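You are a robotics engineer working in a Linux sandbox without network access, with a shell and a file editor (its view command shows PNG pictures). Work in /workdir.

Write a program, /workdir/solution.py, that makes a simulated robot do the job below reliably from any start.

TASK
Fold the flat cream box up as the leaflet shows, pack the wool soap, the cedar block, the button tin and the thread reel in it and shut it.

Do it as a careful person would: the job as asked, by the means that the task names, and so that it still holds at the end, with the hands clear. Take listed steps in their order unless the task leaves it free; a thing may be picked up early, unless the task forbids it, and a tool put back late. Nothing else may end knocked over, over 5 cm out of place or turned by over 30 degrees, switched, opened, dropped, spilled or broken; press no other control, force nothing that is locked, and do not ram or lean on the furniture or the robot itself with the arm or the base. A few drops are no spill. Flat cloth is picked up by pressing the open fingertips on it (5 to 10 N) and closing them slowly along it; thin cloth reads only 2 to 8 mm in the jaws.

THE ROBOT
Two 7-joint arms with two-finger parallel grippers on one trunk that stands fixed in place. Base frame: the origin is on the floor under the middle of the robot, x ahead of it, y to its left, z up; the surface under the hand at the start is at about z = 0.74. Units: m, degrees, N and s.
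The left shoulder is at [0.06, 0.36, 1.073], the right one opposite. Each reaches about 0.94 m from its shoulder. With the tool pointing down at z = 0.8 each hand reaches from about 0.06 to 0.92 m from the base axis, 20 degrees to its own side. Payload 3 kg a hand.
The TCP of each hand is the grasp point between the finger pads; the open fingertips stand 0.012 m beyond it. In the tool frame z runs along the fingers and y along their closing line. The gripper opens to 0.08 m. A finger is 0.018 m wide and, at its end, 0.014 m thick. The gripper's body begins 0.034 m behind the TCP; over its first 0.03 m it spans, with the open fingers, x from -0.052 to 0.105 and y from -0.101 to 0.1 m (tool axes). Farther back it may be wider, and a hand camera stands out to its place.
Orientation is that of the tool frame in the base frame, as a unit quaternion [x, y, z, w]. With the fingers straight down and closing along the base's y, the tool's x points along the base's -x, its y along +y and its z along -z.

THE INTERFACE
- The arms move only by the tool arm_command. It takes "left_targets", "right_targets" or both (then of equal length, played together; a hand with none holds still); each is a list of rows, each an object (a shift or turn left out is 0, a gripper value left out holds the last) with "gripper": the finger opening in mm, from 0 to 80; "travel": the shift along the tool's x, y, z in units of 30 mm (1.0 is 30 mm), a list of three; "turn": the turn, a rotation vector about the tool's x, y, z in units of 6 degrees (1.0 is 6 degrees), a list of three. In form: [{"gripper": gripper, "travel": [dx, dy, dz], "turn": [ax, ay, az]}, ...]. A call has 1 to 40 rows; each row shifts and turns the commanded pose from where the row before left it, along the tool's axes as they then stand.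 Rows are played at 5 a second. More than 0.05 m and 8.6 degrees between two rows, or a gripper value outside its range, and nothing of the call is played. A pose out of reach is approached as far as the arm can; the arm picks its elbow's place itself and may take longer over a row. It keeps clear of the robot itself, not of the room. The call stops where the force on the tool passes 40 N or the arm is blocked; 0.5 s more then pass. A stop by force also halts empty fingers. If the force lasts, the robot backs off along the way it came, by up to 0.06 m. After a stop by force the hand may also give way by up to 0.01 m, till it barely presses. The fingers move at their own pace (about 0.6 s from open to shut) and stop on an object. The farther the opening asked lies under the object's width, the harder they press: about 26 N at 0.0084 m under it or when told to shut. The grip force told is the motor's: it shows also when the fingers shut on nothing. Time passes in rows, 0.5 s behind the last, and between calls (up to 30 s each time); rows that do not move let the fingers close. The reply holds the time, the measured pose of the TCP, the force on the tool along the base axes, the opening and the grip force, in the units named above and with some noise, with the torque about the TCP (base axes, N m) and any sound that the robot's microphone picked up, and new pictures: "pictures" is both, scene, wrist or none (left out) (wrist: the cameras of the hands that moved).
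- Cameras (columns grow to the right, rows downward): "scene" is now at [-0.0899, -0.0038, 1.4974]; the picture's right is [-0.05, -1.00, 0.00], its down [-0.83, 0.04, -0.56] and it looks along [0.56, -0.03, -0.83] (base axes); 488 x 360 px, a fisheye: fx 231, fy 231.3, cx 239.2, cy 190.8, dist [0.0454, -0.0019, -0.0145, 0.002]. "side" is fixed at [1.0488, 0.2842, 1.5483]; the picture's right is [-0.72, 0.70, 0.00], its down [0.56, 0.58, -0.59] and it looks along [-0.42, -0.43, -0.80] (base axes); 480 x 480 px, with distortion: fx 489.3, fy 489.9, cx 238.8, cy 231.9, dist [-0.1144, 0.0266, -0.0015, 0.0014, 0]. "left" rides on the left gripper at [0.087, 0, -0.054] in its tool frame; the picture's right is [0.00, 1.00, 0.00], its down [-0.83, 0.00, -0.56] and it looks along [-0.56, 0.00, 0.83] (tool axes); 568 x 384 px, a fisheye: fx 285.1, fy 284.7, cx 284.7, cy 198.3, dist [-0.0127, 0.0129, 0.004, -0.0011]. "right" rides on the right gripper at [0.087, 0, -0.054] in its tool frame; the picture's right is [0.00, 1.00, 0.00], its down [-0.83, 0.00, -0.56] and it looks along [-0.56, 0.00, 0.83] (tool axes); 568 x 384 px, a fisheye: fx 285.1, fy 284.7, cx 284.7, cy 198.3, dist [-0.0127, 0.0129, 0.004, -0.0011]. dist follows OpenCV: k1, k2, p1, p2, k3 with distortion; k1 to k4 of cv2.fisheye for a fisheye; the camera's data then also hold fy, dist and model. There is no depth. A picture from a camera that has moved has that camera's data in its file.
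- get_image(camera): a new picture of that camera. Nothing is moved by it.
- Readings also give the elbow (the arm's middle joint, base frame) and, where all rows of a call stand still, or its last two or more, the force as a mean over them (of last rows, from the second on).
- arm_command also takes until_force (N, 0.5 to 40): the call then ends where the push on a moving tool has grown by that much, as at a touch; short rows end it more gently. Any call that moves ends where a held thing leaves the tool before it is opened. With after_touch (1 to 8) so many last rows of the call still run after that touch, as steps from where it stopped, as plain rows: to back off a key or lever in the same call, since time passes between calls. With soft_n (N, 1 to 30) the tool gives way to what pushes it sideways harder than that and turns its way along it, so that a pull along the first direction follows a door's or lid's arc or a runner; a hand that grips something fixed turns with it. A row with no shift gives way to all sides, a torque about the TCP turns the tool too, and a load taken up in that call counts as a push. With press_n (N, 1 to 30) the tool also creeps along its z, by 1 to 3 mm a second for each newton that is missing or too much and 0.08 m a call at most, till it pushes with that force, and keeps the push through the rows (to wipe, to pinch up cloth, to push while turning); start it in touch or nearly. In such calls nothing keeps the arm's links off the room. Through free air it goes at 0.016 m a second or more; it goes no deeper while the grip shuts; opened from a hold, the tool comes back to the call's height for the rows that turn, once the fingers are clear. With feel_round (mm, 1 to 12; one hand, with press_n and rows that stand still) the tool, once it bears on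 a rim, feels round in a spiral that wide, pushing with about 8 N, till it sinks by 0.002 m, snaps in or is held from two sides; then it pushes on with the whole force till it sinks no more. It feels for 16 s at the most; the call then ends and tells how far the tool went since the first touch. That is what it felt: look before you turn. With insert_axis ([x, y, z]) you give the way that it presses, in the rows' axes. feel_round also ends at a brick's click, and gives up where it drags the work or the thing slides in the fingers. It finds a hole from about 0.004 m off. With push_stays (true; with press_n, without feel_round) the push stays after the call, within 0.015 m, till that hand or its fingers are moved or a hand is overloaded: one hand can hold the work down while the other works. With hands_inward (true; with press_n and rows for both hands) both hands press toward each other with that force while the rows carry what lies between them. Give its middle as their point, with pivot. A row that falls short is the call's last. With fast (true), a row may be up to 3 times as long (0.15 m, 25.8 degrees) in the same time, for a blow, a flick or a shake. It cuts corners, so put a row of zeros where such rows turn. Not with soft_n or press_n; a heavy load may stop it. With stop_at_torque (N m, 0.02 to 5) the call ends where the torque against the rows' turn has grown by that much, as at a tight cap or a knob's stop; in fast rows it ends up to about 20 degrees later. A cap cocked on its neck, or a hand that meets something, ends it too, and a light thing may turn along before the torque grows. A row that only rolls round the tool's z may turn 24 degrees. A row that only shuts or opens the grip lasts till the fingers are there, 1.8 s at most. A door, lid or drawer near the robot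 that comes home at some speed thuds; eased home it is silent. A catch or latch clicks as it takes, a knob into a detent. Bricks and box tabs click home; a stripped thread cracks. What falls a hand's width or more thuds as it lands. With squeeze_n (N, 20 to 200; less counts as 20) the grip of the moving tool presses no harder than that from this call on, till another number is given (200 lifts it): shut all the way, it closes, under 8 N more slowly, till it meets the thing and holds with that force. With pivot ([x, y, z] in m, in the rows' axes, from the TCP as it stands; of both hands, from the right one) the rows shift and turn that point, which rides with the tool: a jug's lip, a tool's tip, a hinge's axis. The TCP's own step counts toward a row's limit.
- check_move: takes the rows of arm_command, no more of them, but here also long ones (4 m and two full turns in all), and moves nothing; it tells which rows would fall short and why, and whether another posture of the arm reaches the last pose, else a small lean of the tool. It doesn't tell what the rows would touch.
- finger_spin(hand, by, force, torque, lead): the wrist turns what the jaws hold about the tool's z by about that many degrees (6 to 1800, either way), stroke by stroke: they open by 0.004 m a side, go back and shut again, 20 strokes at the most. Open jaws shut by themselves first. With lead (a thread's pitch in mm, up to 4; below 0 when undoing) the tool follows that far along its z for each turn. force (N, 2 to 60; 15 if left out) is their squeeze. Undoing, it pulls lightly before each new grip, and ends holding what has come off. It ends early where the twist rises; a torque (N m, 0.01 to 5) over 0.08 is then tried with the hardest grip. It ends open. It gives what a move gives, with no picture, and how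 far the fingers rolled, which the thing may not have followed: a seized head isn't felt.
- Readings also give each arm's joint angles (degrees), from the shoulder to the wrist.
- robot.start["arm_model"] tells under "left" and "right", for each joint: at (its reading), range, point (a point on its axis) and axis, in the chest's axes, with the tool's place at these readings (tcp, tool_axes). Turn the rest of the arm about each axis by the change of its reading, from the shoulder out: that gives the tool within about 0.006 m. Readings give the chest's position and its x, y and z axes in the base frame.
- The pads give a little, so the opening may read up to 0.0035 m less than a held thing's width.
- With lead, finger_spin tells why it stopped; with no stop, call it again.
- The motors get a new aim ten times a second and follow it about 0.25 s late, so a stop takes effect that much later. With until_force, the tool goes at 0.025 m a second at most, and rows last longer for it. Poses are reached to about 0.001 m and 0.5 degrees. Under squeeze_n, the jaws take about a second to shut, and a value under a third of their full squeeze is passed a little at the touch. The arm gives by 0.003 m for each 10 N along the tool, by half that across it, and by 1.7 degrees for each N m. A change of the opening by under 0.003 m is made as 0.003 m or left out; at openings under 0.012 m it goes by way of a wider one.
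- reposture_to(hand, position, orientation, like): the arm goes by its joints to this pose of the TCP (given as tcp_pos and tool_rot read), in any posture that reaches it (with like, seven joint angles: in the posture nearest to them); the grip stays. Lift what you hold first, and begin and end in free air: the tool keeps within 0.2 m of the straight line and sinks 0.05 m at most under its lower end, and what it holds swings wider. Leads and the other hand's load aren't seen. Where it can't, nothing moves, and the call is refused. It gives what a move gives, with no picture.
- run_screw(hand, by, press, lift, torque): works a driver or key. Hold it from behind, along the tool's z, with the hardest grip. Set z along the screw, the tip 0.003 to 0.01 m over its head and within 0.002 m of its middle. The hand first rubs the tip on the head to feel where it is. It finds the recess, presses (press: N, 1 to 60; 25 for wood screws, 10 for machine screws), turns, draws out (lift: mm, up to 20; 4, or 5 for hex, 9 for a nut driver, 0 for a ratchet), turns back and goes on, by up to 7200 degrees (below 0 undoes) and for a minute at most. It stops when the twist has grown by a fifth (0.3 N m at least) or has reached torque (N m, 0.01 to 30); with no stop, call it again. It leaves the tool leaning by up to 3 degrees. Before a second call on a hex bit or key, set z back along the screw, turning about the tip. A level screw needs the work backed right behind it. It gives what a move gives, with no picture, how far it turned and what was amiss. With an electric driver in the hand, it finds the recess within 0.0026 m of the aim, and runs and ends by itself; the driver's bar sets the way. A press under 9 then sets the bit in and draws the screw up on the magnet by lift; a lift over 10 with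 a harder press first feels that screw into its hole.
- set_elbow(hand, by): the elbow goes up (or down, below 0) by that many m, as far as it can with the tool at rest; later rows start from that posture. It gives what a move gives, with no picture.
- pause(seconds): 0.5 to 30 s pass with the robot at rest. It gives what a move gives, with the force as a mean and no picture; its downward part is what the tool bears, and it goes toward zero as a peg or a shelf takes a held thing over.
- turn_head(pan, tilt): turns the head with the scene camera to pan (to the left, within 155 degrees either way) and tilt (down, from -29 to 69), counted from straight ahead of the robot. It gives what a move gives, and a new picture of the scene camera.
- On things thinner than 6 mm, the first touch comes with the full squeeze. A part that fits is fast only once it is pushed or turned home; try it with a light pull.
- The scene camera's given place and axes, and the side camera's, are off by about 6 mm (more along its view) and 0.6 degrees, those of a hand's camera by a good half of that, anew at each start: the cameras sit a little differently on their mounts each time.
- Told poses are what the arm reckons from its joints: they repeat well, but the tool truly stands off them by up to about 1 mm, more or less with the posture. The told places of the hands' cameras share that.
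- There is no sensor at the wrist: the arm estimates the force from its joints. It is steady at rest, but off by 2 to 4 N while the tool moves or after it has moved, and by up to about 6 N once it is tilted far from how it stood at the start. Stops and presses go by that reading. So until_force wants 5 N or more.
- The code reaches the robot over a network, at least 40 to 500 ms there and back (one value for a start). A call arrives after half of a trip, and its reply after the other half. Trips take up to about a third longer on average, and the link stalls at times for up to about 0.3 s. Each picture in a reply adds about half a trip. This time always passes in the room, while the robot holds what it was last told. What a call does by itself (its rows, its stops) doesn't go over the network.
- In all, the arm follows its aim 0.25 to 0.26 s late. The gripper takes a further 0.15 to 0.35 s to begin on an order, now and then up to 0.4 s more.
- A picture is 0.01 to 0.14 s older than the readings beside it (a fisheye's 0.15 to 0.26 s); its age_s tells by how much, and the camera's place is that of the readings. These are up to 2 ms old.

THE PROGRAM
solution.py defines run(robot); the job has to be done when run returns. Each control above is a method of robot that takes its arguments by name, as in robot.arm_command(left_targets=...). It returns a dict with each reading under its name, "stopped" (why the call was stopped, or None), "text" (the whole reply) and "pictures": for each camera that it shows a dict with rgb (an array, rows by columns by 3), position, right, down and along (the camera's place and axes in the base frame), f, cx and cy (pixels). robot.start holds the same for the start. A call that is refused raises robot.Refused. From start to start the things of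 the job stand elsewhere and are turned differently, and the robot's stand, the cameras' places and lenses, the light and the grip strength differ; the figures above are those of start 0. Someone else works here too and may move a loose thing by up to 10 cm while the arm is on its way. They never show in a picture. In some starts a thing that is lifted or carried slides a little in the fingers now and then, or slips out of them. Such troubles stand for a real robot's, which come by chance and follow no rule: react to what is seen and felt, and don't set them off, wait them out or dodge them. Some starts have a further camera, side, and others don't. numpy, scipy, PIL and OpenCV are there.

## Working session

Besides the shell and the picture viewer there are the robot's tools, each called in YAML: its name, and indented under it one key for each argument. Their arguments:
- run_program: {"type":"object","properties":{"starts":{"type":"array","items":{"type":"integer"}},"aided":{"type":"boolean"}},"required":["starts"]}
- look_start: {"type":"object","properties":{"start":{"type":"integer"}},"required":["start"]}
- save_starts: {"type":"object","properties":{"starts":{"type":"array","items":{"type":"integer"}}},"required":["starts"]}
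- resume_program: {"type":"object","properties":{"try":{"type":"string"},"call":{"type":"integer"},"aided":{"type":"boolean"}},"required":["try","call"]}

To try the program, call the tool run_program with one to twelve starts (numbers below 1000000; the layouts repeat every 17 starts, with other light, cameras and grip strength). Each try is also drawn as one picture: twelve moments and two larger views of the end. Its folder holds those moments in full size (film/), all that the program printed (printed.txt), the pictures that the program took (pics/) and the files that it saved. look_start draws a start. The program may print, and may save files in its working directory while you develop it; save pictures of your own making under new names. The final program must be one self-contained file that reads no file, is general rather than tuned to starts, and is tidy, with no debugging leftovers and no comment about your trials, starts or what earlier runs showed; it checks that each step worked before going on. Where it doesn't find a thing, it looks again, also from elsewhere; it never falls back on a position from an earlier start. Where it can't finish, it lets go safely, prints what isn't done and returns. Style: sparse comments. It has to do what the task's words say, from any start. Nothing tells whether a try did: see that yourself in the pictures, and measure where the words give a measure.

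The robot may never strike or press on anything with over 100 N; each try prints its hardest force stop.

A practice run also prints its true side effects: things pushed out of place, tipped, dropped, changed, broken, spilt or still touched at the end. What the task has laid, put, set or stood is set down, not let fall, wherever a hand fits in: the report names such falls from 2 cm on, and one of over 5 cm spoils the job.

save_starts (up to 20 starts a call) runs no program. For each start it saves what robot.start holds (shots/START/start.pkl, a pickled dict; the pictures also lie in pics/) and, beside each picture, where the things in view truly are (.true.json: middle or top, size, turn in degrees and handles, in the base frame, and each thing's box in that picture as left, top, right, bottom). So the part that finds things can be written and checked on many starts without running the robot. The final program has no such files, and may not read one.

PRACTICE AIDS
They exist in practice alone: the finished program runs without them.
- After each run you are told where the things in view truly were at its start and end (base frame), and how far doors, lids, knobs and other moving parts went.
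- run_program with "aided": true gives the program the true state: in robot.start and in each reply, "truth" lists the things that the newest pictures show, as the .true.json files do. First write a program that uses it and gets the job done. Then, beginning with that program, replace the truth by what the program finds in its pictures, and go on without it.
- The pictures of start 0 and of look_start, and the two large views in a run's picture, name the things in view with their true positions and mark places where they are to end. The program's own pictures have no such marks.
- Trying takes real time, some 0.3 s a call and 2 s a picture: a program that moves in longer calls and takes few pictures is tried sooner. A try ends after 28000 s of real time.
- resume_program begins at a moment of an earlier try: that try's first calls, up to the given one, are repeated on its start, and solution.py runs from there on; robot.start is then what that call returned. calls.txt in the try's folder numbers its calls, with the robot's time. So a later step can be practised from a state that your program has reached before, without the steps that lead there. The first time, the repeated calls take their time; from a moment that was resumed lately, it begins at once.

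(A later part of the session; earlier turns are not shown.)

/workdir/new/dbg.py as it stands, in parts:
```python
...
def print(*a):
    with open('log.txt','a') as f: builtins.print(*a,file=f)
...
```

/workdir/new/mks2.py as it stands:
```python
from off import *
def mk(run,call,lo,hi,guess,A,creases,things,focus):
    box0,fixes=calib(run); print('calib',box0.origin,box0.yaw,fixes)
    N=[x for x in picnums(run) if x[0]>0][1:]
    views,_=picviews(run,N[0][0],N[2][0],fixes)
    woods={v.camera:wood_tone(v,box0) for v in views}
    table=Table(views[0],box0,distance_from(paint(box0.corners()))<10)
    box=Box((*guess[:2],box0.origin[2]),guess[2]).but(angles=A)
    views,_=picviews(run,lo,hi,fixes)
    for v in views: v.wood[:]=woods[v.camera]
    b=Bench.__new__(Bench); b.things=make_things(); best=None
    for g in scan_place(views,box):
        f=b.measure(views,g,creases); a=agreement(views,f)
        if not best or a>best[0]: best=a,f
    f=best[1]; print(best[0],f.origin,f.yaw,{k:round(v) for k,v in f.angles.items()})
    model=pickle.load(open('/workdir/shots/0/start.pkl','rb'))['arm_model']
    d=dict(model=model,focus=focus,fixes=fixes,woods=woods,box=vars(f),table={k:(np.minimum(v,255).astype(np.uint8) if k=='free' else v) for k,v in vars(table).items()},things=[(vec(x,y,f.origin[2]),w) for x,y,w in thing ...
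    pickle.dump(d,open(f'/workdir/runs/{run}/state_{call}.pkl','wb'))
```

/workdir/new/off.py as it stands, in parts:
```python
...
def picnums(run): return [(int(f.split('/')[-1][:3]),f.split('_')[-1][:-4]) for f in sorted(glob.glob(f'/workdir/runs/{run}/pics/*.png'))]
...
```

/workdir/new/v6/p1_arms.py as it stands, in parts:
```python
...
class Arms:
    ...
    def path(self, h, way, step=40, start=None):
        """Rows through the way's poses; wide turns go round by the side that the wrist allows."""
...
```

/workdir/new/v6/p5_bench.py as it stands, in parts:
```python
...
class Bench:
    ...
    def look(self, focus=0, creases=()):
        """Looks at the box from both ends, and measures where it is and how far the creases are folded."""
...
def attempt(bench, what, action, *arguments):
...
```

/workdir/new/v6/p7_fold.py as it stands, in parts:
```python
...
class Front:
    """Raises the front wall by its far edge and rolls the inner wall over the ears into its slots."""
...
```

resume_program:
  try: "187_start158"
  call: 380
  aided: true

```text
start 158: the program ran to its end; ended at 709 s after 34 calls; force stops 0; side effects: none; picture: runs/188_start158/film.png
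truly, at the start (base frame, m): flat cream box middle [0.611, 0.008, 0.741], turned 154.0 degrees; wool soap middle [0.883, 0.084, 0.749], turned 78.0 degrees; flat cream box inside top [0.61, 0.006, 0.743], turned 154.0 degrees; cedar block middle [0.776, -0.058, 0.749], turned 86.0 degrees; button tin middle [0.377, -0.031, 0.749], turned -28.0 degrees; thread reel middle [0.403, 0.071, 0.75], turned -82.0 degrees; flat cream box right front ear middle [0.558, 0.131, 0.741], turned to -0.0 degrees (shut 90.0, open 0.0); flat cream box inner wall middle [0.668, 0.126, 0.741], turned to 0.0 degrees (shut 90.0, open 0.0); flat cream box wall top middle [0.659, 0.106, 0.741], turned to -0.0 degrees (shut 90.0, open 0.0); flat cream box front wall middle [0.649, 0.085, 0.741], turned to -0.0 degrees (shut 90.0, open 0.0); flat cream box right side middle [0.52, 0.052, 0.741], turned to 0.0 degrees (shut 90.0, open 0.0); flat cream box left lid wing middle [0.618, -0.185, 0.741], turned to 0.0 degrees (shut 90.0, open 0.0); flat cream box left back ear middle [0.664, -0.113, 0.741], turned to 0.0 degrees (shut 90.0, open 0.0); flat cream box right back ear middle [0.483, -0.025, 0.741], turned to 0.0 degrees (shut 90.0, open 0.0); box leaflet middle [0.647, -0.451, 0.873], turned -179.0 degrees; flat cream box left front ear middle [0.74, 0.042, 0.741], turned to -0.0 degrees (shut 90.0, open 0.0)
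truly, at the end (base frame, m): flat cream box middle [0.58, 0.051, 0.742], turned 179.0 degrees; wool soap middle [0.828, 0.053, 0.749], turned 76.0 degrees; flat cream box inside top [0.58, 0.05, 0.743], turned 179.0 degrees; cedar block middle [0.776, -0.058, 0.749], turned 86.0 degrees; button tin middle [0.377, -0.031, 0.749], turned -28.0 degrees; thread reel middle [0.384, 0.072, 0.75], turned -82.0 degrees; flat cream box left side middle [0.662, 0.049, 0.761], turned to 88.3 degrees (shut 90.0, open 0.0); flat cream box left front ear middle [0.639, 0.113, 0.762], turned to 89.5 degrees (shut 90.0, open 0.0); flat cream box left back ear middle [0.638, -0.015, 0.762], turned to 86.7 degrees (shut 90.0, open 0.0); flat cream box wall top middle [0.581, 0.115, 0.781], turned to 80.7 degrees (shut 90.0, open 0.0); flat cream box inner wall middle [0.581, 0.111, 0.762], turned to 98.1 degrees (shut 90.0, open 0.0); flat cream box front wall middle [0.581, 0.118, 0.761], turned to 89.3 degrees (shut 90.0, open 0.0); flat cream box back wall middle [0.578, -0.035, 0.742], turned to -0.1 degrees (shut 90.0, open 0.0); flat cream box right front ear middle [0.524, 0.116, 0.761], turned to 89.5 degrees (shut 90.0, open 0.0); flat cream box left lid wing middle [0.651, -0.12, 0.756], turned to 96.5 degrees (shut 90.0, open 0.0); flat cream box right back ear middle [0.519, -0.011, 0.761], turned to 89.7 degrees (shut 90.0, open 0.0)
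truly, parts that move: flat cream box right front ear turns from 90 (shut) to 0 (open) degrees: -0 at the start, -46.5 to 159 on the way, 89.5 at the end; flat cream box inner wall turns from 90 (shut) to 0 (open) degrees: 0 at the start, 0 to 106.5 on the way, 98.1 at the end; flat cream box wall top turns from 90 (shut) to 0 (open) degrees: -0 at the start, -0 to 98.3 on the way, 80.7 at the end; flat cream box front wall turns from 90 (shut) to 0 (open) degrees: -0 at the start, -0 to 90.2 on the way, 89.3 at the end; flat cream box right side turns from 90 (shut) to 0 (open) degrees: 0 at the start, 0 to 150.9 on the way, 89.6 at the end; flat cream box left lid wing turns from 90 (shut) to 0 (open) degrees: 0 at the start, 0 to 161.6 on the way, 96.5 at the end; flat cream box left back ear turns from 90 (shut) to 0 (open) degrees: 0 at the start, -28.1 to 151.7 on the way, 86.7 at the end; flat cream box right back ear turns from 90 (shut) to 0 (open) degrees: 0 at the start, -46.4 to 156.8 on the way, 89.7 at the end
```

```bash
cd /workdir/new; ./tr drag 20
```

```text
16:21:34
=== 188_start158
  soap 414  | STOP 399 stopped in row 5 (left hand): the arm was blocked (forearm on something outside); the commanded pose is now th; TRUE {'name': 'wool soap', 'centre': [0.941, 0.054, 0.749], 'size': [0.056, 0.036, 0.019], 'yaw': 76.0, 'tilt': 0, 'foot_top_z': [; DRAG 413 left [941.   55.  740.1] [-112.3    0.     0. ] -> [828.7  54.  740.1] [0.828, 0.053, 0.749]; TRUE {'name': 'wool soap', 'centre': [0.828, 0.053, 0.749], 'size': [0.056, 0.036, 0.019], 'yaw': 76.0, 'tilt': 0, 'foot_top_z': [
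   
382 668 fly<drag L[-56.6 -153.6 292.3] lag[-0.2 -0.2 -0.3] F[2 -2 -2] R[-28.3 372.6 346.5] lag[-0.4 0.5 1.1] F[-1 -2 3] | [0.1 -0.1] 0 flap=49
384 669 fly<drag L[-108.7 -127.7 248 ] lag[0.2 0.7 0.5] F[2 -3 -0] R[-31.6 401.6 348.3] lag[-0.3 -0.5 0.4] F[0 1 2] | [0.1 -0.1] 0 
386 671 fly<drag L[-143.7 -110.7 217.6] lag[0.2 0.6 -0.1] F[1 -3 0] R[-31.9 401.5 348.1] lag[-0.6 -0.6 0.2] F[-1 0 1] | [0.1 -0.1] 0 
388 672 fly<drag L[-178.4 -92.7 187.5] lag[0.5 1 -0.6] F[1 -4 -0] R[-32.1 401.5 347.9] lag[-0.8 -0.6 0 ] F[-1 0 0] | [0.1 -0.1] 0 
390 674 fly<drag L[-213.8 -74 159 ] lag[0 1.6 0.5] F[2 -4 -0] R[-32.1 401.6 347.9] lag[-0.8 -0.5 0 ] F[-1 -2 2] | [0.1 -0.1] 0 
392 675 fly<drag L[-231.2 -64.8 119.5] lag[-0.1 1.5 0.3] F[1 -3 1] R[-31.9 401.4 347.9] lag[-0.6 -0.7 0 ] F[0 0 2] | [0.1 -0.1] 0 
394 676 fly<drag L[-230.5 -65.2 94.7] lag[0.5 1.1 0 ] F[2 -4 -0] R[-31.9 401.3 348 ] lag[-0.6 -0.8 0.1] F[-1 0 2] | [0.1 -0.1] 0 
397 681 drag<drag L[-344 -70.4 45.8] lag[-0.4 0.1 -0.9] F[2 -5 -0] | [0.1 -0.1] 0 
399 683 drag<drag L[-344.2 -70.3 39.2] lag[0 0 0] F[2 -5 1] | [0.1 -0.1] 0 
405 691 fly<drag L[-345.2 -70.8 144.3] lag[-0.7 -0.3 0.6] F[3 -4 -0] R[-32.1 402.6 352.1] lag[0 1.2 0.2] F[-1 0 1] 
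406 692 fly<drag L[-231.5 -69.4 144.9] lag[-0.2 -1.3 1.2] F[1 -4 -1] R[-31 403.1 348 ] lag[0.4 0.9 0.1] F[-1 -1 2] 
407 694 fly<drag L[-231.7 -68.4 94.7] lag[-0.3 -0.3 0 ] F[1 -4 0] R[-31 403.2 348 ] lag[0.4 1 0.1] F[-1 -1 2] 
409 698 drag<drag L[-343.1 -71.1 47 ] lag[0.5 0.3 0.3] F[1 -4 -0] 
410 700 drag<drag L[-343.3 -71.9 35.4] lag[0.3 -0.6 3.7] F[0 -4 3] 
411 705 drag<drag L[-231.1 -67.5 35.2] lag[0.3 0.6 3.4] F[-1 -5 6] 
412 708 drag<drag L[-165.8 -46 92 ] lag[1 0.2 0.6] F[2 -4 0] 
```

```bash
cd /workdir/new; cat p7*.py
```

```text
# ---------------------------------------------------------------- folding

def wall_point(angle, radius):
    """(outward, up) of a point on the outer face of a panel folded up from the table."""
    c, s = cs(angle)
    return vec(radius * c + CARD / 2 * s, radius * s + CARD / 2 * (1 - c))


def outer_corner(R, direction, opening=0, x=0):
    """The tool point at the outer edge of the fingertip that lies toward direction."""
    return vec(x, (FINGER + opening / 2) * np.sign(R[:, 1] @ direction), TIP)


def toward_robot(box):
    return -X * np.sign(box.axes[0, 0])


def come_down(bench, h, pose, opening):
    """Brings a hand from its own end of the box to just above pose."""
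    arms = bench.arms
    arms.glide({h: [(pose[0] + bench.box.axes @ (40 * bench.side(h)) + 110 * Z, pose[1], opening), up(pose, 55), up(pose, 55)]})
    if arms.go(h, up(pose, 8), step=5, until_force=12):
        raise Failed('something is in the way')


def pin(bench, h, x, y, tilt, opening=80, force=26, against=0 * X):
    """Holds the card down with a leaning hand's fingertips."""
    arms, box, side = bench.arms, bench.box, bench.side(h)
    pose = box.pose(vec(x, y, CARD), lean(side, tilt) @ upright(side), vec(8, 0, TIP))
    come_down(bench, h, pose, opening)
    arms.go(h, arms.loaded(h, pose, force * Z), arms.loaded(h, pose, force * Z + box.axes @ against), step=3)
    if arms.force(h)[2] < 0.4 * force:
        raise Failed('the card is not under the fingers')


class Fold:
    """Folds a flat panel up: a finger's side lifts its edge by friction, then pushes it over from behind."""

    def __init__(self, bench, h, name, length, camera, places, leans=(14, 20), opening=0):
        self.bench, self.arms, self.box, self.hand = bench, bench.arms, bench.box, h
        panel = PANELS[NAMES.index(name)]
        self.hinge, self.out, self.length = panel.hinge * (1, 1, 0), panel.out, length
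        self.camera, self.places, self.leans, self.opening = camera, places, leans, opening
        self.corner = outer_corner(upright(camera), -self.out, opening, 8)
        self.shift = 0

    def pose(self, grip, point, tilt):
        tilt = min(tilt, 0.4 * tilt) if self.opening else tilt
        R = lean(self.out, tilt) @ lean(self.camera, self.leans[grip]) @ upright(self.camera)
        return self.box.pose(self.hinge + self.places[grip] + (point[0] + self.shift) * self.out + point[1] * Z, R, self.corner)

    def on_edge(self, grip, angle, tilt, push, drop=0, down=0):
        point = wall_point(angle, self.length) - drop * cs(90 - tilt)
        force = self.box.axes @ (vec(self.out, Z).T @ cs(angle)) * push + down * Z
        return self.arms.loaded(self.hand, self.pose(grip, point, tilt), force)

    def key_poses(self):
        return [self.pose(0, (self.length + 8, 0), -3), self.pose(0, (self.length + 4, 22), 6),
                self.pose(1, (self.length + 2, 20), 10), self.pose(1, wall_point(150, 0.72 * self.length), 0)]

    def feel_edge(self, pushes):
        arms, h = self.arms, self.hand
        start = self.pose(0, (self.length + 4, 0), -3)
        come_down(self.bench, h, start, self.opening)
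        arms.go(h, up(start, 2), arms.loaded(h, start, 3 * Z), step=5)
        for push in pushes:
            arms.go(h, self.on_edge(0, 0, -3, push, down=3), step=3)
            p, R = arms.pose(h)
            off = (self.box.local(p + R @ self.corner) - self.hinge) @ self.out - self.shift - self.length
            self.shift += off
            if push == pushes[-1] and off > -0.8:
                return
        raise Failed('the edge is not where it was seen')

    def lift(self, push):
        """Tells whether the edge stayed on the finger."""
        arms, h = self.arms, self.hand
        self.feel_edge((7, push, push, push))
        arms.go(h, *[self.on_edge(0, angle, np.interp(angle, [8, 42], [-3, 8]), push) for angle in range(4, 47, 6)])
        held = arms.lag(h) @ self.box.axes @ self.out > 2
        arms.go(h, self.pose(0, (self.length + 4, 22), 5), self.pose(1, (self.length + 6, 14), 0))
        return held

    def push_over(self, start, top, dwell):
        arms, h, length = self.arms, self.hand, self.length
        x, z = wall_point(start, length)
        drop = np.clip(z - 1, 0, 0.36 * length)
        behind, way = self.pose(1, (x + 6, z - drop), 0), []
        if np.linalg.norm(behind[0] - arms.aim[h][0]) > 25:
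            come_down(self.bench, h, behind, self.opening)
        arms.go(h, behind, behind, behind, self.on_edge(1, start, 0, 7, drop), step=3)
        for angle in np.arange(start, min(85, top), 7):
            way.append(self.on_edge(1, angle, np.interp(angle, [20, 45, 60, 90], [0, 10, 10, 0]),
                                    np.interp(angle, [35, 70], [9, 0]), np.interp(angle, [45, 75], [drop, 0.28 * length])))
        for angle in np.linspace(min(92, top), top, int(max(top - 92, 0) / 8) + 2):
            force = self.box.axes @ (vec(self.out, Z).T @ cs(angle - 90)) * np.interp(angle, [92, 140], [4, 8])
            way.append(arms.loaded(h, self.pose(1, wall_point(angle, 0.72 * length), 0), force))
        arms.go(h, *way, step=8)
        arms.wait(dwell)
        back = [self.pose(1, wall_point(angle, 0.72 * length), 0) for angle in np.linspace(top, 60, 6)]
        arms.go(h, *back, self.pose(1, (0.8 * length, 55), 0))


def persist(bench, what, focus, creases, done, action, tries=7):
    """Repeats an action till a look at the box shows that it has worked."""
    for count in range(tries + 1):
        if count or focus != bench.focus:
            moved = bench.notice_moves(bench.look(focus, creases if count else ()), unpacked(bench))
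            if moved:
                clear_way(bench, bench.box, moved)
                bench.look(focus)
        if done(bench.box.angles):
            return
        if count < tries:
            attempt(bench, what, action, count)
    raise Failed(what + ' did not work')


def fold_panel(bench, name, focus, stances, goal, top=160, dwell=10, push=12):
    """stances gives the choice of (fold, pinning hand, where it pins, its opening)."""
    def room(stance):
        fold, holder, (x, y), _ = stance
        side = bench.side(holder)
        pinned = bench.box.pose(vec(x, y, CARD), lean(side, 21) @ upright(side))
        return min(leeway({fold.hand: pose, holder: pinned}) for pose in fold.key_poses())

    def action(count):
        fold, holder, (x, y), opening = max(stances(), key=room)
        angle = bench.box.angles[name]
        pin(bench, holder, x, y, 21, opening, 28, -4.5 * fold.out)
        if angle > 9 or fold.lift(push + min(count, 3)):
            fold.push_over(angle if angle > 9 else 15, top + 4 * (angle > goal - 15), dwell)

    ears = {child.name: (-36, 6) for child in PANELS if child.parent == name}
    persist(bench, 'folding the ' + name, focus, {name: (0, 0.66 * top), **ears}, lambda angles: angles[name] > goal, action)


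def fold_sides(bench):
    for s, side in SIDES.items():
        def stances():
            return [(Fold(bench, h, side + ' side', SIDE_HEIGHT, bench.side(h), (12 * bench.side(h), 42 * bench.side(h))),
                     holder, (-14 * s, 50 * bench.side(holder)[1]), 80) for h, holder in (HANDS, HANDS[::-1])]

        fold_panel(bench, side + ' side', 0, stances, 82)


def sweep_ear(bench, h, s, top=155):
    """A fingertip swings the ear at this hand's end of a side wall round into the box."""
    arms, box, end = bench.arms, bench.box, bench.side(h)
    c, n = cs(box.angles[SIDES[s] + ' side'])
    along, inward = vec(s * c, 0, n), vec(-s * n, 0, c)

    def pose(angle, gap=0, height=None):
        ear, face = vec(end, inward).T @ cs(angle), vec(end, inward).T @ cs(angle + 90)
        radius = np.interp(angle, [-40, 0, 55, 90, 150], [24, 35, 35, 28, 30])
        radius -= vec(12, 8.5, 0) * np.clip(2 * face, -1, 1) @ ear
        point = s * SIDE_X * X + EAR_Y * end + 14 * along + radius * ear - (1.5 + gap + np.abs(face) @ (12, 8.5, 0)) * face
        point[2] = height or np.interp(angle, [40, 115], [8, 15])
        return box.pose(point, lean(s * X, np.interp(angle, [40, 80], [9, 0])) @ lean(end, 10) @ upright(end))

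    come_down(bench, h, pose(-45, 6), 0)
    arms.go(h, pose(-45, 6), *map(pose, np.linspace(-35, top, 15)), step=12)
    arms.wait(3)
    arms.go(h, *map(pose, np.linspace(top, 60, 5)), pose(60, height=65))


def straighten(bench, h, s):
    """Nudges a side wall upright."""
    end = bench.side(h)
    R, corner = lean(end, 10) @ upright(end), outer_corner(upright(end), -s * X, x=8)
    way = [(97, 60), (97, 29), (86, 29), (81, 29), (81, 29), (92, 29), (92, 60)]
    bench.arms.go(h, *[bench.box.pose(vec(s * x, 35 * end[1], z), R, corner) for x, z in way], step=12)


def fold_ears(bench):
    for end, h, holder, hold in ((' back ear', bench.back, bench.front, (-58, 14, 70)),
                                 (' front ear', bench.front, bench.back, (130, 12, 80))):
        def action(count):
            pin(bench, holder, 0, *hold, force=20)
            for s, side in SIDES.items():
                if bench.box.angles[side + end] < 80:
                    sweep_ear(bench, h, s, 155 + 3 * min(count, 2))
                    if h == bench.front:
                        straighten(bench, h, s)

        creases = {side + end: (-36, 120) for side in SIDES.values()}
        persist(bench, 'folding the ears', 0, {**{side + ' side': (72, 100) for side in SIDES.values()}, **creases},
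                lambda angles: min(angles[name] for name in creases) >= 80, action, 4)


class Front:
    """Raises the front wall by its far edge and rolls the inner wall over the ears into its slots."""

    LENGTH = FRONT_HEIGHT + RIM_WIDTH + INNER_HEIGHT
    OPENING = 44
    BEND = ((-132.2, 42.4, 0), (-121.6, 49.8, 0), (-106.9, 55.6, 0), (-98, 60.9, 0), (-86.6, 64.9, 3),
            (-75.3, 67, 6), (-65.6, 66.9, 6), (-55.6, 64.9, 5), (-48.5, 61.4, 4))
    ROLL = ((-51, 54, -92), (-46, 47, -85), (-43, 41, -80), (-42, 33, -76), (-42, 26, -73), (-42, 19, -70),
            (-42, 13, -70), (-42, 8, -70), (-47, 8, -69), (-52, 8, -68), (-57, 8, -67), (-60, 8, -65))
    GATHER = ((-85, 27, 32, 50), (-76, 29, 32, 42), (-71, 29, 30, 34), (-71, 28, 18, 28))

    def __init__(self, bench):
        self.bench, self.arms, self.box, self.hand = bench, bench.arms, bench.box, bench.front
        self.R, self.shift = upright(toward_robot(self.box)), 1.7

    def pose(self, y, z, tilt=0, opening=OPENING):
        return self.box.pose(vec(0, y, z), lean(-Y, tilt) @ self.R, outer_corner(self.R, Y, opening)) + (opening,)

    def on_edge(self, angle, tilt, push, down=0, drop=0):
        x, z = wall_point(angle, self.LENGTH)
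        force = self.box.axes @ (vec(-Y, Z).T @ cs(angle)) * push + down * Z
        return self.arms.loaded(self.hand, self.pose(FRONT_Y - x - self.shift, z - drop, tilt), force)

    def edge(self):
        R, t = self.box.frames()[NAMES.index('inner wall')]
        return self.box.local(R @ vec(0, FRONT_Y - self.LENGTH, 0) + t)[1:]

    def span(self):
        return np.linalg.norm(self.edge() - (FRONT_Y, CARD / 2))

    def pin_floor(self):
        pin(self.bench, self.bench.back, 0, 52, 24, 0, 24)

    def pin_lid(self):
        pin(self.bench, self.bench.back, 0, 125, 12, force=22)

    def lift(self):
        arms, h = self.arms, self.hand
        start = self.pose(FRONT_Y - self.LENGTH - 5, 0, -3)
        self.pin_floor()
        come_down(self.bench, h, start, self.OPENING)
        arms.go(h, up(start, 2), arms.loaded(h, start, 3 * Z), step=5)
        for _ in range(3):
            arms.go(h, self.on_edge(0, -3, 7, down=3), step=3)
            p, R = arms.pose(h)
            edge = self.box.local(p + R @ outer_corner(self.R, Y, arms.opening(h)))[1]
            off = FRONT_Y - self.LENGTH - self.shift - edge
            self.shift += off
            if off > -0.8:
                break
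        arms.go(h, *[self.on_edge(angle, np.interp(angle, [5, 40], [-3, 10]), np.interp(angle, [20, 45], [7, 5]))
                     for angle in range(4, 45, 5)])
        arms.go(h, self.pose(-155, 45, 3))

    def bend(self):
        arms, h, (y, z) = self.arms, self.hand, self.edge()
        start, angle = self.pose(y - 6, max(z - 5, 0.5)), np.degrees(np.arctan2(z, FRONT_Y - y))
        self.pin_floor()
        come_down(self.bench, h, start, self.OPENING)
        arms.go(h, start, *[self.on_edge(a, 0, 5, drop=5) for a in np.linspace(max(angle, 4), max(angle, 27), 4)], step=8)
        arms.go(h, *[self.pose(*point) for point in self.BEND], step=5)
        self.unpin()
        self.roll(0)

    def bend_again(self):
        """Pushes a wall that has sprung back half bent over by a tighter arc."""
        scale = np.interp(self.span(), [54, 68, 76], [0.73, 0.78, 0.86])
        way = [self.pose(FRONT_Y + scale * (y - FRONT_Y), scale * z, tilt) for y, z, tilt in self.BEND + ((-41, 59, 4),)]
        self.pin_lid()
        come_down(self.bench, self.hand, way[0], self.OPENING)
        self.arms.go(self.hand, *way, step=5)
        self.roll(1, 5)
        self.unpin(0)
        self.roll(5)

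    def gather(self):
        """Raises a wall that has sprung back half rolled: the outer finger lifts it, the inner one bears on it."""
        x, z = wall_point(min(self.box.angles['front wall'], 50), FRONT_HEIGHT)
        way = [self.box.pose(vec(0, y, height), lean(-Y, tilt) @ self.R, outer_corner(self.R, -Y, opening - 2 * FINGER)) + (opening,)
               for y, height, tilt, opening in ((FRONT_Y - x - 9, max(z - 8, 1), 32, 58),) + self.GATHER]
        self.pin_floor()
        come_down(self.bench, self.hand, way[0], way[0][2])
        for pose in way:
            self.arms.go(self.hand, pose, step=4)
        self.unpin()
        self.roll(5)

    def unpin(self, away=70):
        holder = self.bench.back
        p, R = self.arms.pose(holder)
        self.arms.go(holder, *[(p + self.box.axes @ step, R) for step in ((0, 0, 4), (0, away / 2, 8), (0, away, 70))], step=20)

    def roll(self, first, last=None):
        arms, h = self.arms, self.hand
        for inner, z, outer in self.ROLL[first:last]:
            arms.go(h, self.pose(inner + FINGER, z, 0, inner - outer), step=4)
            for slack in (5, 10):  # the outer pad may have caught on the wall's top edge
                if arms.force(h)[2] > 17:
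                    arms.go(h, *[self.pose(inner + FINGER, z, 0, inner - outer + slack)] * 3, step=4)
            if arms.force(h)[2] > 20:
                arms.go(h, up(arms.pose(h), 2), grip=60)
                raise Failed('the inner wall has caught on something')

    def straddle(self):
        self.arms.glide({self.bench.back: [self.box.pose(vec(0, 160, 170), upright(Y))]})
        come_down(self.bench, self.hand, self.pose(-29, 30, 0, 40), 40)
        self.roll(6)

    def latch(self):
        """Drags the pinched inner wall down into its slots."""
        arms, h, pinch = self.arms, self.hand, self.arms.aim[self.hand]
        for force in (12, 20, 26, 30, 32):
            if arms.clicks < 2:
                arms.go(h, arms.loaded(h, up(pinch, -4), force * Z), step=3)
        arms.go(h, up(pinch, -5), step=4)
        arms.go(h, arms.aim[h], grip=60)
        arms.go(h, up(pinch, 62), step=10)


def fold_front(bench):
    """The front wall stays upright only once both its tabs have clicked home."""
    def holds(angles):
        return angles['front wall'] > 84 and (bench.arms.clicks >= 2 or len(pinches) > 4)

    def action(count):
        front, angles = Front(bench), bench.box.angles
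        if front.edge()[1] < 5 and angles['front wall'] < 30:
            return front.lift()
        if angles['front wall'] > 84:
            pinches.append(count)
            front.straddle()
        elif front.span() > 76:
            front.bend()
        elif front.span() > 54:
            front.bend_again()
        else:
            front.gather()
        angles.update(TRAY)
        front.latch()

    pinches, creases = [], {'front wall': (0, 93), 'rim': (0, 100), 'inner wall': (0, 110)}
    persist(bench, 'rolling the front wall', -30, creases, holds, action, 12)
    bench.box.angles.update(TRAY)


def fold_wings(bench):
    for s, side in SIDES.items():
        def stances():
            return [(Fold(bench, bench.back, side + ' wing', WING_HEIGHT, Y, (187 * Y, 200 * Y)), bench.front, (-14 * s, 126), 80)]

        fold_panel(bench, side + ' wing', 150, stances, 90)


def fold_flap(bench):
    """The flap is left well short of square, so that it springs against the front wall when tucked in."""
    def stances():
        near = toward_robot(bench.box)
        fold = Fold(bench, bench.back, 'flap', FLAP_HEIGHT, near, (54 * near, 54 * near), (12, 12), 70)
        return [(fold, bench.front, (-14 * near[0], 148), 50)]

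    fold_panel(bench, 'flap', 150, stances, 44, 96, 0.5, 14)
```

```bash
cd /workdir; for s in 160 164 171 173; do echo == $s; grep -n -v -E "^[0-9]+ [0-9.]+ s [a-z_]+$" runs/187_start$s/calls.txt | head; done
```

```text
== 160
== 164
== 171
== 173
```

```bash
cd /workdir; cat > new/segs <<'E'
#!/usr/bin/env python3
import sys
L=[l.split() for l in open('/workdir/runs/%s/calls.txt'%sys.argv[1])]; lo,hi=int(sys.argv[2]),int(sys.argv[3]); t=0; o=''
for l in L:
    n,T,k=int(l[0]),float(l[1]),l[3]
    if lo<=n<=hi: o+={'get_image':' [%d]\n'%n if L[n][3]!='get_image' else '','arm_command':' %.1f'%(T-t),'pause':' P','reposture_to':' R','set_elbow':' E'}.get(k,' '+k)
    t=T
print(o)
E
chmod +x new/segs; for s in 170 171 173; do echo == $s; new/segs 187_start$s 190 370; done
```

```text
== 170
 0.9 1.9 2.2 1.3 [195]
 3.8 [198]
 2.5 1.1 1.2 2.7 2.2 1.5 1.5 1.6 1.3 2.7 1.4 1.1 2.6 1.0 0.9 1.9 1.8 1.8 1.5 [219]
 4.2 1.2 1.1 2.7 2.2 1.5 1.6 1.5 1.3 2.8 1.7 6.0 2.2 1.5 1.3 1.2 1.3 1.6 1.7 1.1 1.1 1.5 1.7 1.7 0.9 1.2 2.1 2.2 0.9 1.3 1.0 1.7 E 1.6 1.5 1.3 1.7 1.5 1.5 [260]
 4.2 1.4 [264]
 1.9 1.3 1.1 2.8 2.4 1.5 1.3 2.8 1.3 1.4 1.1 2.3 1.1 1.0 1.9 1.6 1.2 E 1.1 [285]
 2.1 1.3 1.1 2.8 2.3 1.5 1.4 2.7 1.4 1.3 0.9 2.4 1.1 2.8 5.1 P 2.2 1.1 1.9 1.7 1.1 E 1.1 [310]
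 2.0 1.3 1.1 2.8 2.3 1.6 1.3 2.8 1.3 1.2 0.9 2.3 1.2 2.7 5.0 P 2.9 0.9 2.7 1.3 1.9 1.9 [334]
 2.6 1.3 1.1 2.8 2.3 1.7 2.3 1.5 1.4 2.7 1.3 1.4 0.9 0.9 2.4 1.1 2.8 3.3 P 2.2 1.7 2.0 1.8 1.8 1.5 R [362]
 2.9 1.4 1.4 [366]
 1.7 2.5 1.9 1.3
== 171
 1.6 1.5 1.4 2.8 4.0 P 2.1 4.2 0.9 2.0 2.1 2.1 [203]
 3.1 [206]
 2.6 1.3 1.2 2.7 1.5 1.4 1.0 2.0 1.6 1.1 1.0 [219]
 4.7 1.1 1.1 2.7 2.2 1.6 1.5 1.5 1.4 2.7 1.4 1.1 2.6 0.9 1.0 1.9 2.0 1.7 1.5 [240]
 4.8 1.1 1.2 2.7 2.2 1.5 1.6 1.5 1.3 2.8 1.7 6.1 2.2 1.6 1.3 1.7 1.3 1.7 1.1 1.2 1.6 1.2 1.4 1.9 0.9 1.2 1.9 2.2 0.9 1.3 1.0 1.6 E 1.5 1.7 1.4 1.7 1.5 1.6 R [282]
 4.6 1.3 R [287]
 1.9 1.2 1.1 2.8 2.3 1.6 1.3 2.8 1.3 1.4 0.9 2.3 1.4 0.9 2.0 1.4 1.2 E 1.2 [308]
 2.3 1.1 1.1 2.8 2.3 1.6 1.3 2.8 1.3 1.4 0.9 2.4 1.1 2.7 5.1 P 2.9 1.7 1.9 1.2 1.3 E 1.2 [333]
 2.1 1.2 1.2 2.7 2.4 2.1 1.3 2.8 1.3 1.2 0.9 2.4 1.3 2.8 5.0 P 3.0 1.7 2.0 1.7 1.1 1.1 [357]
 2.2 1.1 1.2 2.7 2.4 1.5 1.7 1.5 1.4 2.7 1.4 1.3 1.0
== 173
 1.6 1.6 1.5 2.1 2.8 1.4 1.2 2.5 1.1 1.0 2.1 1.8 1.9 1.6 [205]
 4.3 1.3 1.1 2.8 2.2 1.5 1.6 1.5 1.4 2.8 1.8 6.0 2.3 1.5 1.4 1.2 1.3 1.2 1.2 1.1 1.1 1.6 1.4 1.5 5.7 1.4 1.1 0.9 1.0 0.9 1.6 1.7 2.2 1.0 1.4 2.0 1.8 1.6 [245]
 4.2 1.3 1.2 2.9 1.6 1.4 1.0 1.9 1.7 1.2 0.9 [258]
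 4.7 1.3 1.2 3.5 2.2 1.5 1.6 2.3 1.3 2.8 1.2 1.8 1.1 1.5 1.6 2.3 1.6 1.2 1.2 1.5 1.4 1.1 1.8 2.0 1.2 2.4 2.1 1.0 1.3 1.0 1.8 1.7 1.5 2.3 1.5 1.4 R R [298]
 5.1 2.1 R [303]
 1.8 1.2 1.2 2.7 2.4 2.0 1.5 2.8 1.3 1.4 0.9 2.4 1.4 2.8 5.0 P 2.2 0.9 2.0 1.2 1.4 1.1 [327]
 2.2 1.2 1.1 2.8 2.4 1.5 E 2.1 2.8 1.3 1.2 0.9 2.4 2.0 2.7 5.0 P 2.2 1.7 1.9 1.7 1.9 1.9 [352]
 2.3 1.2 1.2 2.8 2.4 1.7 1.6 1.7 1.3 3.0 1.3 1.3 1.0 2.3 1.1 3.0 3.3 P
```

```bash
cd /workdir/new; cat >> mks2.py <<'E'
def picno(run,call):
    L=[l.split() for l in open(f'/workdir/runs/{run}/calls.txt')]
    k=sum(1 for l in L if int(l[0])<=call and l[3] in('get_image','turn_head'))
    return [x for x in picnums(run) if x[0]>0][k-1][0]
E
cat > o24.py <<'E'
from mks2 import *
r='187_start171'; n=picno(r,206); print(n)
A={'left side':87,'right side':87,'left front ear':89,'right front ear':89,'left back ear':88,'right back ear':88}
mk(r,206,n-1,n,(580,53,180),A,{'left back ear':(60,110),'right back ear':(60,110)},[(839,-43,42),(793,32,-13),(380,98,0),(380,-133,0)],-30)
r='187_start173'; n=picno(r,205); print(n)
mk(r,205,n-1,n,(579,15,180),A,{'front wall':(0,50),'rim':(0,50),'inner wall':(0,50)},[(826,-3,-10),(735,-220,149),(360,-13,0),(336,-148,0)],-30)
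E
python3 o24.py; cat > extra.py <<'E'
def pins(bench):
    SPLIT[0]=0
    for k in range(3):
        attempt(bench,'pin',Front(bench).pin_floor); bench.look(-30); SPLIT[0]=1
STAGES=[pins,fold_front]
E
./bld 187_start171 206 pins pins
```

```text
243
calib [626.7 -13.2 740.7] 187.59693155092313 {'scene': array([-3.7, -4.2,  5.2,  0.1, -0.6, -0.3]), 'left': array([ 0.3,  0.7, -5.4, -0.1,  0.2,  0.6]), 'right': array([-2. , -0.8,  4. , -0. ,  0. ,  0.4])}
0.6814112275976537 [576.9  56.5 740.7] 180.78593628198263 {'front wall': 0, 'rim': 0, 'inner wall': 0, 'back wall': 0, 'lid': 0, 'flap': 0, 'right tab': 0, 'right side': 87, 'right back ear': 89, 'right front ear': 89, 'right wing': 0, 'left tab': 0, 'left side': 87, 'left back ear': 89, 'left front ear': 89, 'left wing': 0}
242
calib [523.6 -79.3 741.1] 168.83027568616862 {'scene': array([ 2.9, -0.2, -5.9, -0.6,  0.4, -0. ]), 'left': array([-7.6,  0.4,  0.2,  0. , -0.2, -0.5]), 'right': array([ 0.2,  2.1,  3.2,  0.1, -0. ,  0.3])}
0.6345907274211666 [572.4  15.4 741.1] 179.53085790965383 {'front wall': 12, 'rim': -1, 'inner wall': -1, 'back wall': 0, 'lid': 0, 'flap': 0, 'right tab': 0, 'right side': 87, 'right back ear': 88, 'right front ear': 89, 'right wing': 0, 'left tab': 0, 'left side': 87, 'left back ear': 88, 'left front ear': 89, 'left wing': 0}
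```

resume_program:
  try: "187_start171"
  call: 206
  aided: true

```text
start 171: the program ran to its end; ended at 427 s after 52 calls; force stops 1, the hardest at 40 N; side effects: none; picture: runs/189_start171/film.png
truly, at the start (base frame, m): flat cream box middle [0.626, -0.014, 0.741], turned -172.0 degrees; wool soap middle [0.839, -0.043, 0.749], turned 42.0 degrees; flat cream box inside top [0.627, -0.015, 0.743], turned -172.0 degrees; cedar block middle [0.793, 0.032, 0.749], turned -13.0 degrees; button tin middle [0.42, 0.098, 0.749], turned 77.0 degrees; thread reel middle [0.426, -0.133, 0.75], turned 128.0 degrees; box leaflet middle [0.614, -0.45, 0.873], turned -171.0 degrees; flat cream box lid flap middle [0.659, -0.255, 0.741], turned to 0.0 degrees (shut 90.0, open 0.0); flat cream box lid middle [0.649, -0.18, 0.741], turned to -0.0 degrees (shut 90.0, open 0.0); flat cream box right lid wing middle [0.559, -0.194, 0.741], turned to 0.0 degrees (shut 90.0, open 0.0); flat cream box left lid wing middle [0.74, -0.17, 0.741], turned to 0.0 degrees (shut 90.0, open 0.0); flat cream box back wall middle [0.638, -0.099, 0.741], turned to -0.0 degrees (shut 90.0, open 0.0); flat cream box inner wall middle [0.609, 0.117, 0.741], turned to 0.0 degrees (shut 90.0, open 0.0); flat cream box wall top middle [0.612, 0.094, 0.741], turned to -0.0 degrees (shut 90.0, open 0.0); flat cream box right back ear middle [0.538, -0.112, 0.741], turned to 0.0 degrees (shut 90.0, open 0.0); flat cream box left back ear middle [0.738, -0.085, 0.741], turned to 0.0 degrees (shut 90.0, open 0.0)
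truly, at the end (base frame, m): flat cream box middle [0.575, 0.056, 0.742], turned -179.0 degrees; wool soap middle [0.839, -0.043, 0.749], turned 42.0 degrees; flat cream box inside top [0.575, 0.054, 0.743], turned -179.0 degrees; cedar block middle [0.793, 0.032, 0.749], turned -13.0 degrees; button tin middle [0.38, 0.096, 0.749], turned 77.0 degrees; thread reel middle [0.384, -0.137, 0.75], turned 128.0 degrees; flat cream box left back ear middle [0.636, -0.007, 0.762], turned to 88.5 degrees (shut 90.0, open 0.0); flat cream box right back ear middle [0.517, -0.009, 0.761], turned to 88.5 degrees (shut 90.0, open 0.0); flat cream box inner wall middle [0.573, 0.188, 0.742], turned to -0.0 degrees (shut 90.0, open 0.0); flat cream box back wall middle [0.576, -0.03, 0.742], turned to 0.0 degrees (shut 90.0, open 0.0); flat cream box wall top middle [0.573, 0.165, 0.742], turned to -0.0 degrees (shut 90.0, open 0.0); flat cream box left front ear middle [0.632, 0.12, 0.762], turned to 90.5 degrees (shut 90.0, open 0.0); flat cream box right front ear middle [0.517, 0.118, 0.761], turned to 90.0 degrees (shut 90.0, open 0.0); flat cream box front wall middle [0.573, 0.142, 0.742], turned to 0.0 degrees (shut 90.0, open 0.0); flat cream box right side middle [0.493, 0.055, 0.761], turned to 89.8 degrees (shut 90.0, open 0.0); flat cream box left side middle [0.657, 0.057, 0.761], turned to 87.4 degrees (shut 90.0, open 0.0)
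truly, parts that move: flat cream box lid flap turns from 90 (shut) to 0 (open) degrees: 0 at the start, 0 to 0 on the way, 0 at the end; flat cream box lid turns from 90 (shut) to 0 (open) degrees: -0 at the start, -0 to -0 on the way, -0 at the end; flat cream box right lid wing turns from 90 (shut) to 0 (open) degrees: 0 at the start, 0 to 0.1 on the way, 0.1 at the end; flat cream box left lid wing turns from 90 (shut) to 0 (open) degrees: 0 at the start, 0 to 0.1 on the way, 0.1 at the end; flat cream box back wall turns from 90 (shut) to 0 (open) degrees: -0 at the start, -0 to -0 on the way, 0 at the end; flat cream box inner wall turns from 90 (shut) to 0 (open) degrees: 0 at the start, 0 to 0 on the way, -0 at the end; flat cream box wall top turns from 90 (shut) to 0 (open) degrees: -0 at the start, -0 to -0 on the way, -0 at the end; flat cream box right back ear turns from 90 (shut) to 0 (open) degrees: 0 at the start, -47.6 to 154.6 on the way, 88.5 at the end
```

```bash
cd /workdir/new; ./tr "pin<" 24
```

```text
16:31:53
=== 189_start171
  pins 258  | STOP 212 stopped in row 5 (right hand):  40 N 
   
212 375 pin<pin_floor R[0.9 44.7 6.3] lag[0 0 0] F[-2 1 -1] 
226 392 pin<pin_floor R[0.1 44.5 11.7] lag[-0.2 -0.2 0.3] F[-1 2 -2] 
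227 393 pin<pin_floor R[0.6 44.3 8.7] lag[0 -0.4 0.2] F[-2 1 -1] 
228 394 pin<pin_floor R[0.4 44.7 6.3] lag[-0.5 0 0.7] F[-2 2 0] 
229 395 pin<pin_floor R[0.6 44.7 6.2] lag[-0.5 0 3.5] F[-2 2 6] 
230 396 pin<pin_floor R[0.6 44.7 6.1] lag[-0.7 0 6.2] F[-1 3 12] 
231 397 pin<pin_floor R[0.6 44.7 6 ] lag[-1 0.1 9 ] F[2 4 18] 
232 398 pin<pin_floor R[0.5 44.6 6 ] lag[-1.1 0 9 ] F[2 4 18] 
245 414 pin<pin_floor R[0.5 43.7 10.8] lag[0.2 -1 -0.6] F[0 0 -2] 
246 415 pin<pin_floor R[0.5 43.7 8.3] lag[-0.1 -1 -0.2] F[0 0 -1] 
247 416 pin<pin_floor R[0.2 43.9 6.3] lag[-0.7 -0.8 0.7] F[0 1 1] 
248 417 pin<pin_floor R[0.2 43.9 6.2] lag[-0.9 -0.8 3.5] F[0 1 7] 
249 418 pin<pin_floor R[0.2 43.9 6.1] lag[-1.2 -0.7 6.2] F[2 2 14] 
250 419 pin<pin_floor R[0.1 43.8 5.9] lag[-1.6 -0.9 9 ] F[4 2 19] 
251 420 pin<pin_floor R[0.1 43.8 5.9] lag[-1.7 -0.9 9 ] F[4 3 18] 
```

```bash
cd /workdir/new; ./bld 187_start173 205 fold_front fold_front
```

```text
(no output)
```

resume_program:
  try: "187_start173"
  call: 205
  aided: true

```text
start 173: the program ran to its end; ended at 481 s after 56 calls; force stops 0; side effects: none; picture: runs/190_start173/film.png
truly, at the start (base frame, m): flat cream box middle [0.524, -0.079, 0.741], turned 169.0 degrees; wool soap middle [0.826, -0.003, 0.749], turned -10.0 degrees; flat cream box inside top [0.524, -0.081, 0.743], turned 169.0 degrees; cedar block middle [0.705, -0.22, 0.749], turned 149.0 degrees; button tin middle [0.36, -0.013, 0.749], turned -80.0 degrees; thread reel middle [0.336, -0.148, 0.75], turned 123.0 degrees; flat cream box inner wall middle [0.55, 0.05, 0.741], turned to 0.0 degrees (shut 90.0, open 0.0); flat cream box wall top middle [0.545, 0.028, 0.741], turned to -0.0 degrees (shut 90.0, open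 0.0); flat cream box front wall middle [0.541, 0.005, 0.741], turned to -0.0 degrees (shut 90.0, open 0.0); flat cream box left front ear middle [0.64, -0.013, 0.741], turned to -0.0 degrees (shut 90.0, open 0.0); flat cream box lid flap middle [0.476, -0.318, 0.741], turned to 0.0 degrees (shut 90.0, open 0.0); flat cream box lid middle [0.491, -0.243, 0.741], turned to -0.0 degrees (shut 90.0, open 0.0); flat cream box left lid wing middle [0.58, -0.264, 0.741], turned to 0.0 degrees (shut 90.0, open 0.0); flat cream box right front ear middle [0.442, 0.026, 0.741], turned to -0.0 degrees (shut 90.0, open 0.0); flat cream box right lid wing middle [0.401, -0.228, 0.741], turned to 0.0 degrees (shut 90.0, open 0.0); flat cream box back wall middle [0.507, -0.164, 0.741], turned to -0.0 degrees (shut 90.0, open 0.0)
truly, at the end (base frame, m): flat cream box middle [0.574, 0.015, 0.742], turned 179.0 degrees; wool soap middle [0.826, -0.003, 0.749], turned -10.0 degrees; flat cream box inside top [0.574, 0.013, 0.743], turned 179.0 degrees; cedar block middle [0.709, -0.256, 0.749], turned -180.0 degrees; button tin middle [0.36, -0.013, 0.749], turned -80.0 degrees; thread reel middle [0.336, -0.148, 0.75], turned 123.0 degrees; flat cream box wall top middle [0.574, 0.078, 0.781], turned to 80.5 degrees (shut 90.0, open 0.0); flat cream box right back ear middle [0.514, -0.048, 0.761], turned to 88.7 degrees (shut 90.0, open 0.0); flat cream box left back ear middle [0.633, -0.05, 0.761], turned to 88.4 degrees (shut 90.0, open 0.0); flat cream box front wall middle [0.574, 0.082, 0.761], turned to 89.3 degrees (shut 90.0, open 0.0); flat cream box inner wall middle [0.574, 0.075, 0.762], turned to 98.3 degrees (shut 90.0, open 0.0); flat cream box back wall middle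 [0.573, -0.072, 0.742], turned to -0.0 degrees (shut 90.0, open 0.0); flat cream box right front ear middle [0.517, 0.079, 0.761], turned to 89.5 degrees (shut 90.0, open 0.0); flat cream box left front ear middle [0.632, 0.078, 0.762], turned to 89.5 degrees (shut 90.0, open 0.0); flat cream box right side middle [0.492, 0.016, 0.761], turned to 90.4 degrees (shut 90.0, open 0.0); flat cream box left side middle [0.656, 0.014, 0.761], turned to 88.3 degrees (shut 90.0, open 0.0)
truly, parts that move: flat cream box inner wall turns from 90 (shut) to 0 (open) degrees: 0 at the start, 0 to 107.1 on the way, 98.3 at the end; flat cream box wall top turns from 90 (shut) to 0 (open) degrees: -0 at the start, -0 to 98.5 on the way, 80.5 at the end; flat cream box front wall turns from 90 (shut) to 0 (open) degrees: -0 at the start, -0 to 89.8 on the way, 89.3 at the end; flat cream box left front ear turns from 90 (shut) to 0 (open) degrees: -0 at the start, -31.1 to 157.5 on the way, 89.5 at the end; flat cream box lid flap turns from 90 (shut) to 0 (open) degrees: 0 at the start, 0 to 0 on the way, 0 at the end; flat cream box lid turns from 90 (shut) to 0 (open) degrees: -0 at the start, -0 to -0 on the way, 0 at the end; flat cream box left lid wing turns from 90 (shut) to 0 (open) degrees: 0 at the start, 0 to 0.1 on the way, 0.1 at the end; flat cream box right front ear turns from 90 (shut) to 0 (open) degrees: -0 at the start, -51.5 to 159.4 on the way, 89.5 at the end
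```

```bash
cd /workdir/new; ./tr "roll|latch" 24; cd ..; python3 - <<'E'
import sys; sys.path.insert(0,'new')
from mks2 import *
from PIL import Image
r='187_start173'; n=picno(r,245)
im=Image.new('RGB',(568*2,384))
for i,k in enumerate(['%03d_left'%(n-1),'%03d_right'%n]): im.paste(Image.open(f'runs/{r}/pics/{k}.png'),(568*i,0))
im.save('/tmp/a.png')
E
```

```text
16:39:59
=== 190_start173
  fold_front 261  | H230; NOTE 232 click, click; 247 front=90; INSPECT 257 cedar block [-137.  269.] 0 None e[-0.  1.] z9 tilt 0
   
220 406 roll<bend L[-0.3 -72.1 55.2] lag[-0.2 -0.6 1.2] F[0 -1 3] 
221 408 roll<bend L[-0.2 -65.8 48 ] lag[-0.1 -0.3 1 ] F[0 -1 4] 
222 409 roll<bend L[-0.9 -62.6 41.8] lag[-0.8 -1.1 0.8] F[1 0 4] 
223 410 roll<bend L[-1 -60 38.1] lag[-0.9 -1.1 5.1] F[4 -3 14] 
224 411 roll<bend L[-1.5 -57.3 30.5] lag[-1.5 0.1 4.5] F[-1 2 11] 
225 413 roll<bend L[-1.3 -55.5 20.4] lag[-1.3 0.5 1.4] F[-1 3 5] 
226 414 roll<bend L[-1.2 -56.1 14.9] lag[-1.2 -0.1 1.9] F[-1 2 7] 
227 415 roll<bend L[-1.2 -56.1 9.6] lag[-1.2 -0.1 1.6] F[0 2 6] 
228 417 roll<bend L[-0.6 -58.7 8.6] lag[-0.5 -0.7 0.6] F[0 3 3] 
229 418 roll<bend L[-0.5 -61.5 8.9] lag[-0.4 -1.5 0.9] F[1 3 4] 
230 420 roll<bend L[-0.6 -63 8.5] lag[0 0 0] F[0 1 2] 
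231 421 roll<bend L[-0.3 -62.9 8.6] lag[-0.3 -0.5 0.6] F[0 2 -0] 
232 422 latch L[-0.6 -62.6 6.8] lag[-1.5 0.4 7.7] F[3 2 17] 
233 424 latch L[-0.7 -62.6 6.7] lag[-0.6 -0.2 3.7] F[1 1 9] 
234 426 latch L[-0.7 -62.7 6.7] lag[-0.6 -0.3 3.7] F[0 2 1] 
235 428 latch L[0.4 -62.7 69.7] lag[0.4 -0.2 -0.3] F[0 1 -1] 
```

View /tmp/a.png

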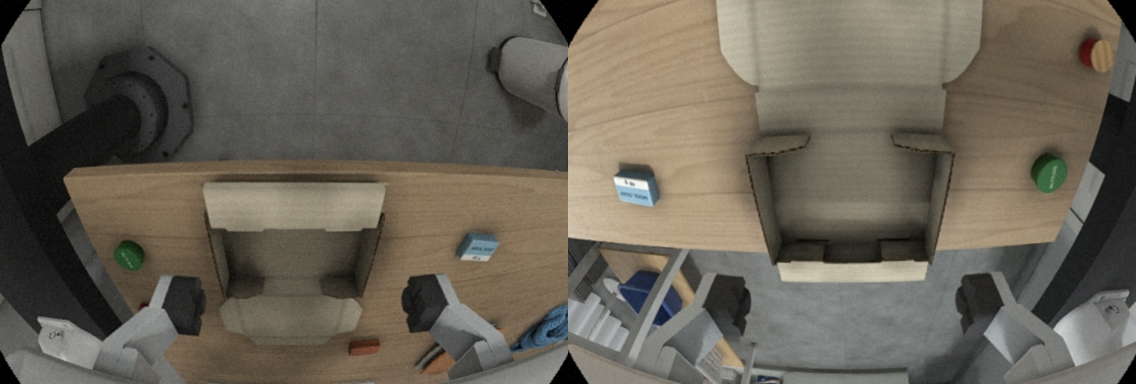

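```bash
cd /workdir/new && cp extra.plain extra.py && ./fin && cp ../solution.py final_v7.py && mkdir -p v7 && cp p*.py v7/
```

```text
unused: ['_', '__init__']
fit_box {'fix'}
2043 lines; longest 134 ; triple blanks 0
[]
```

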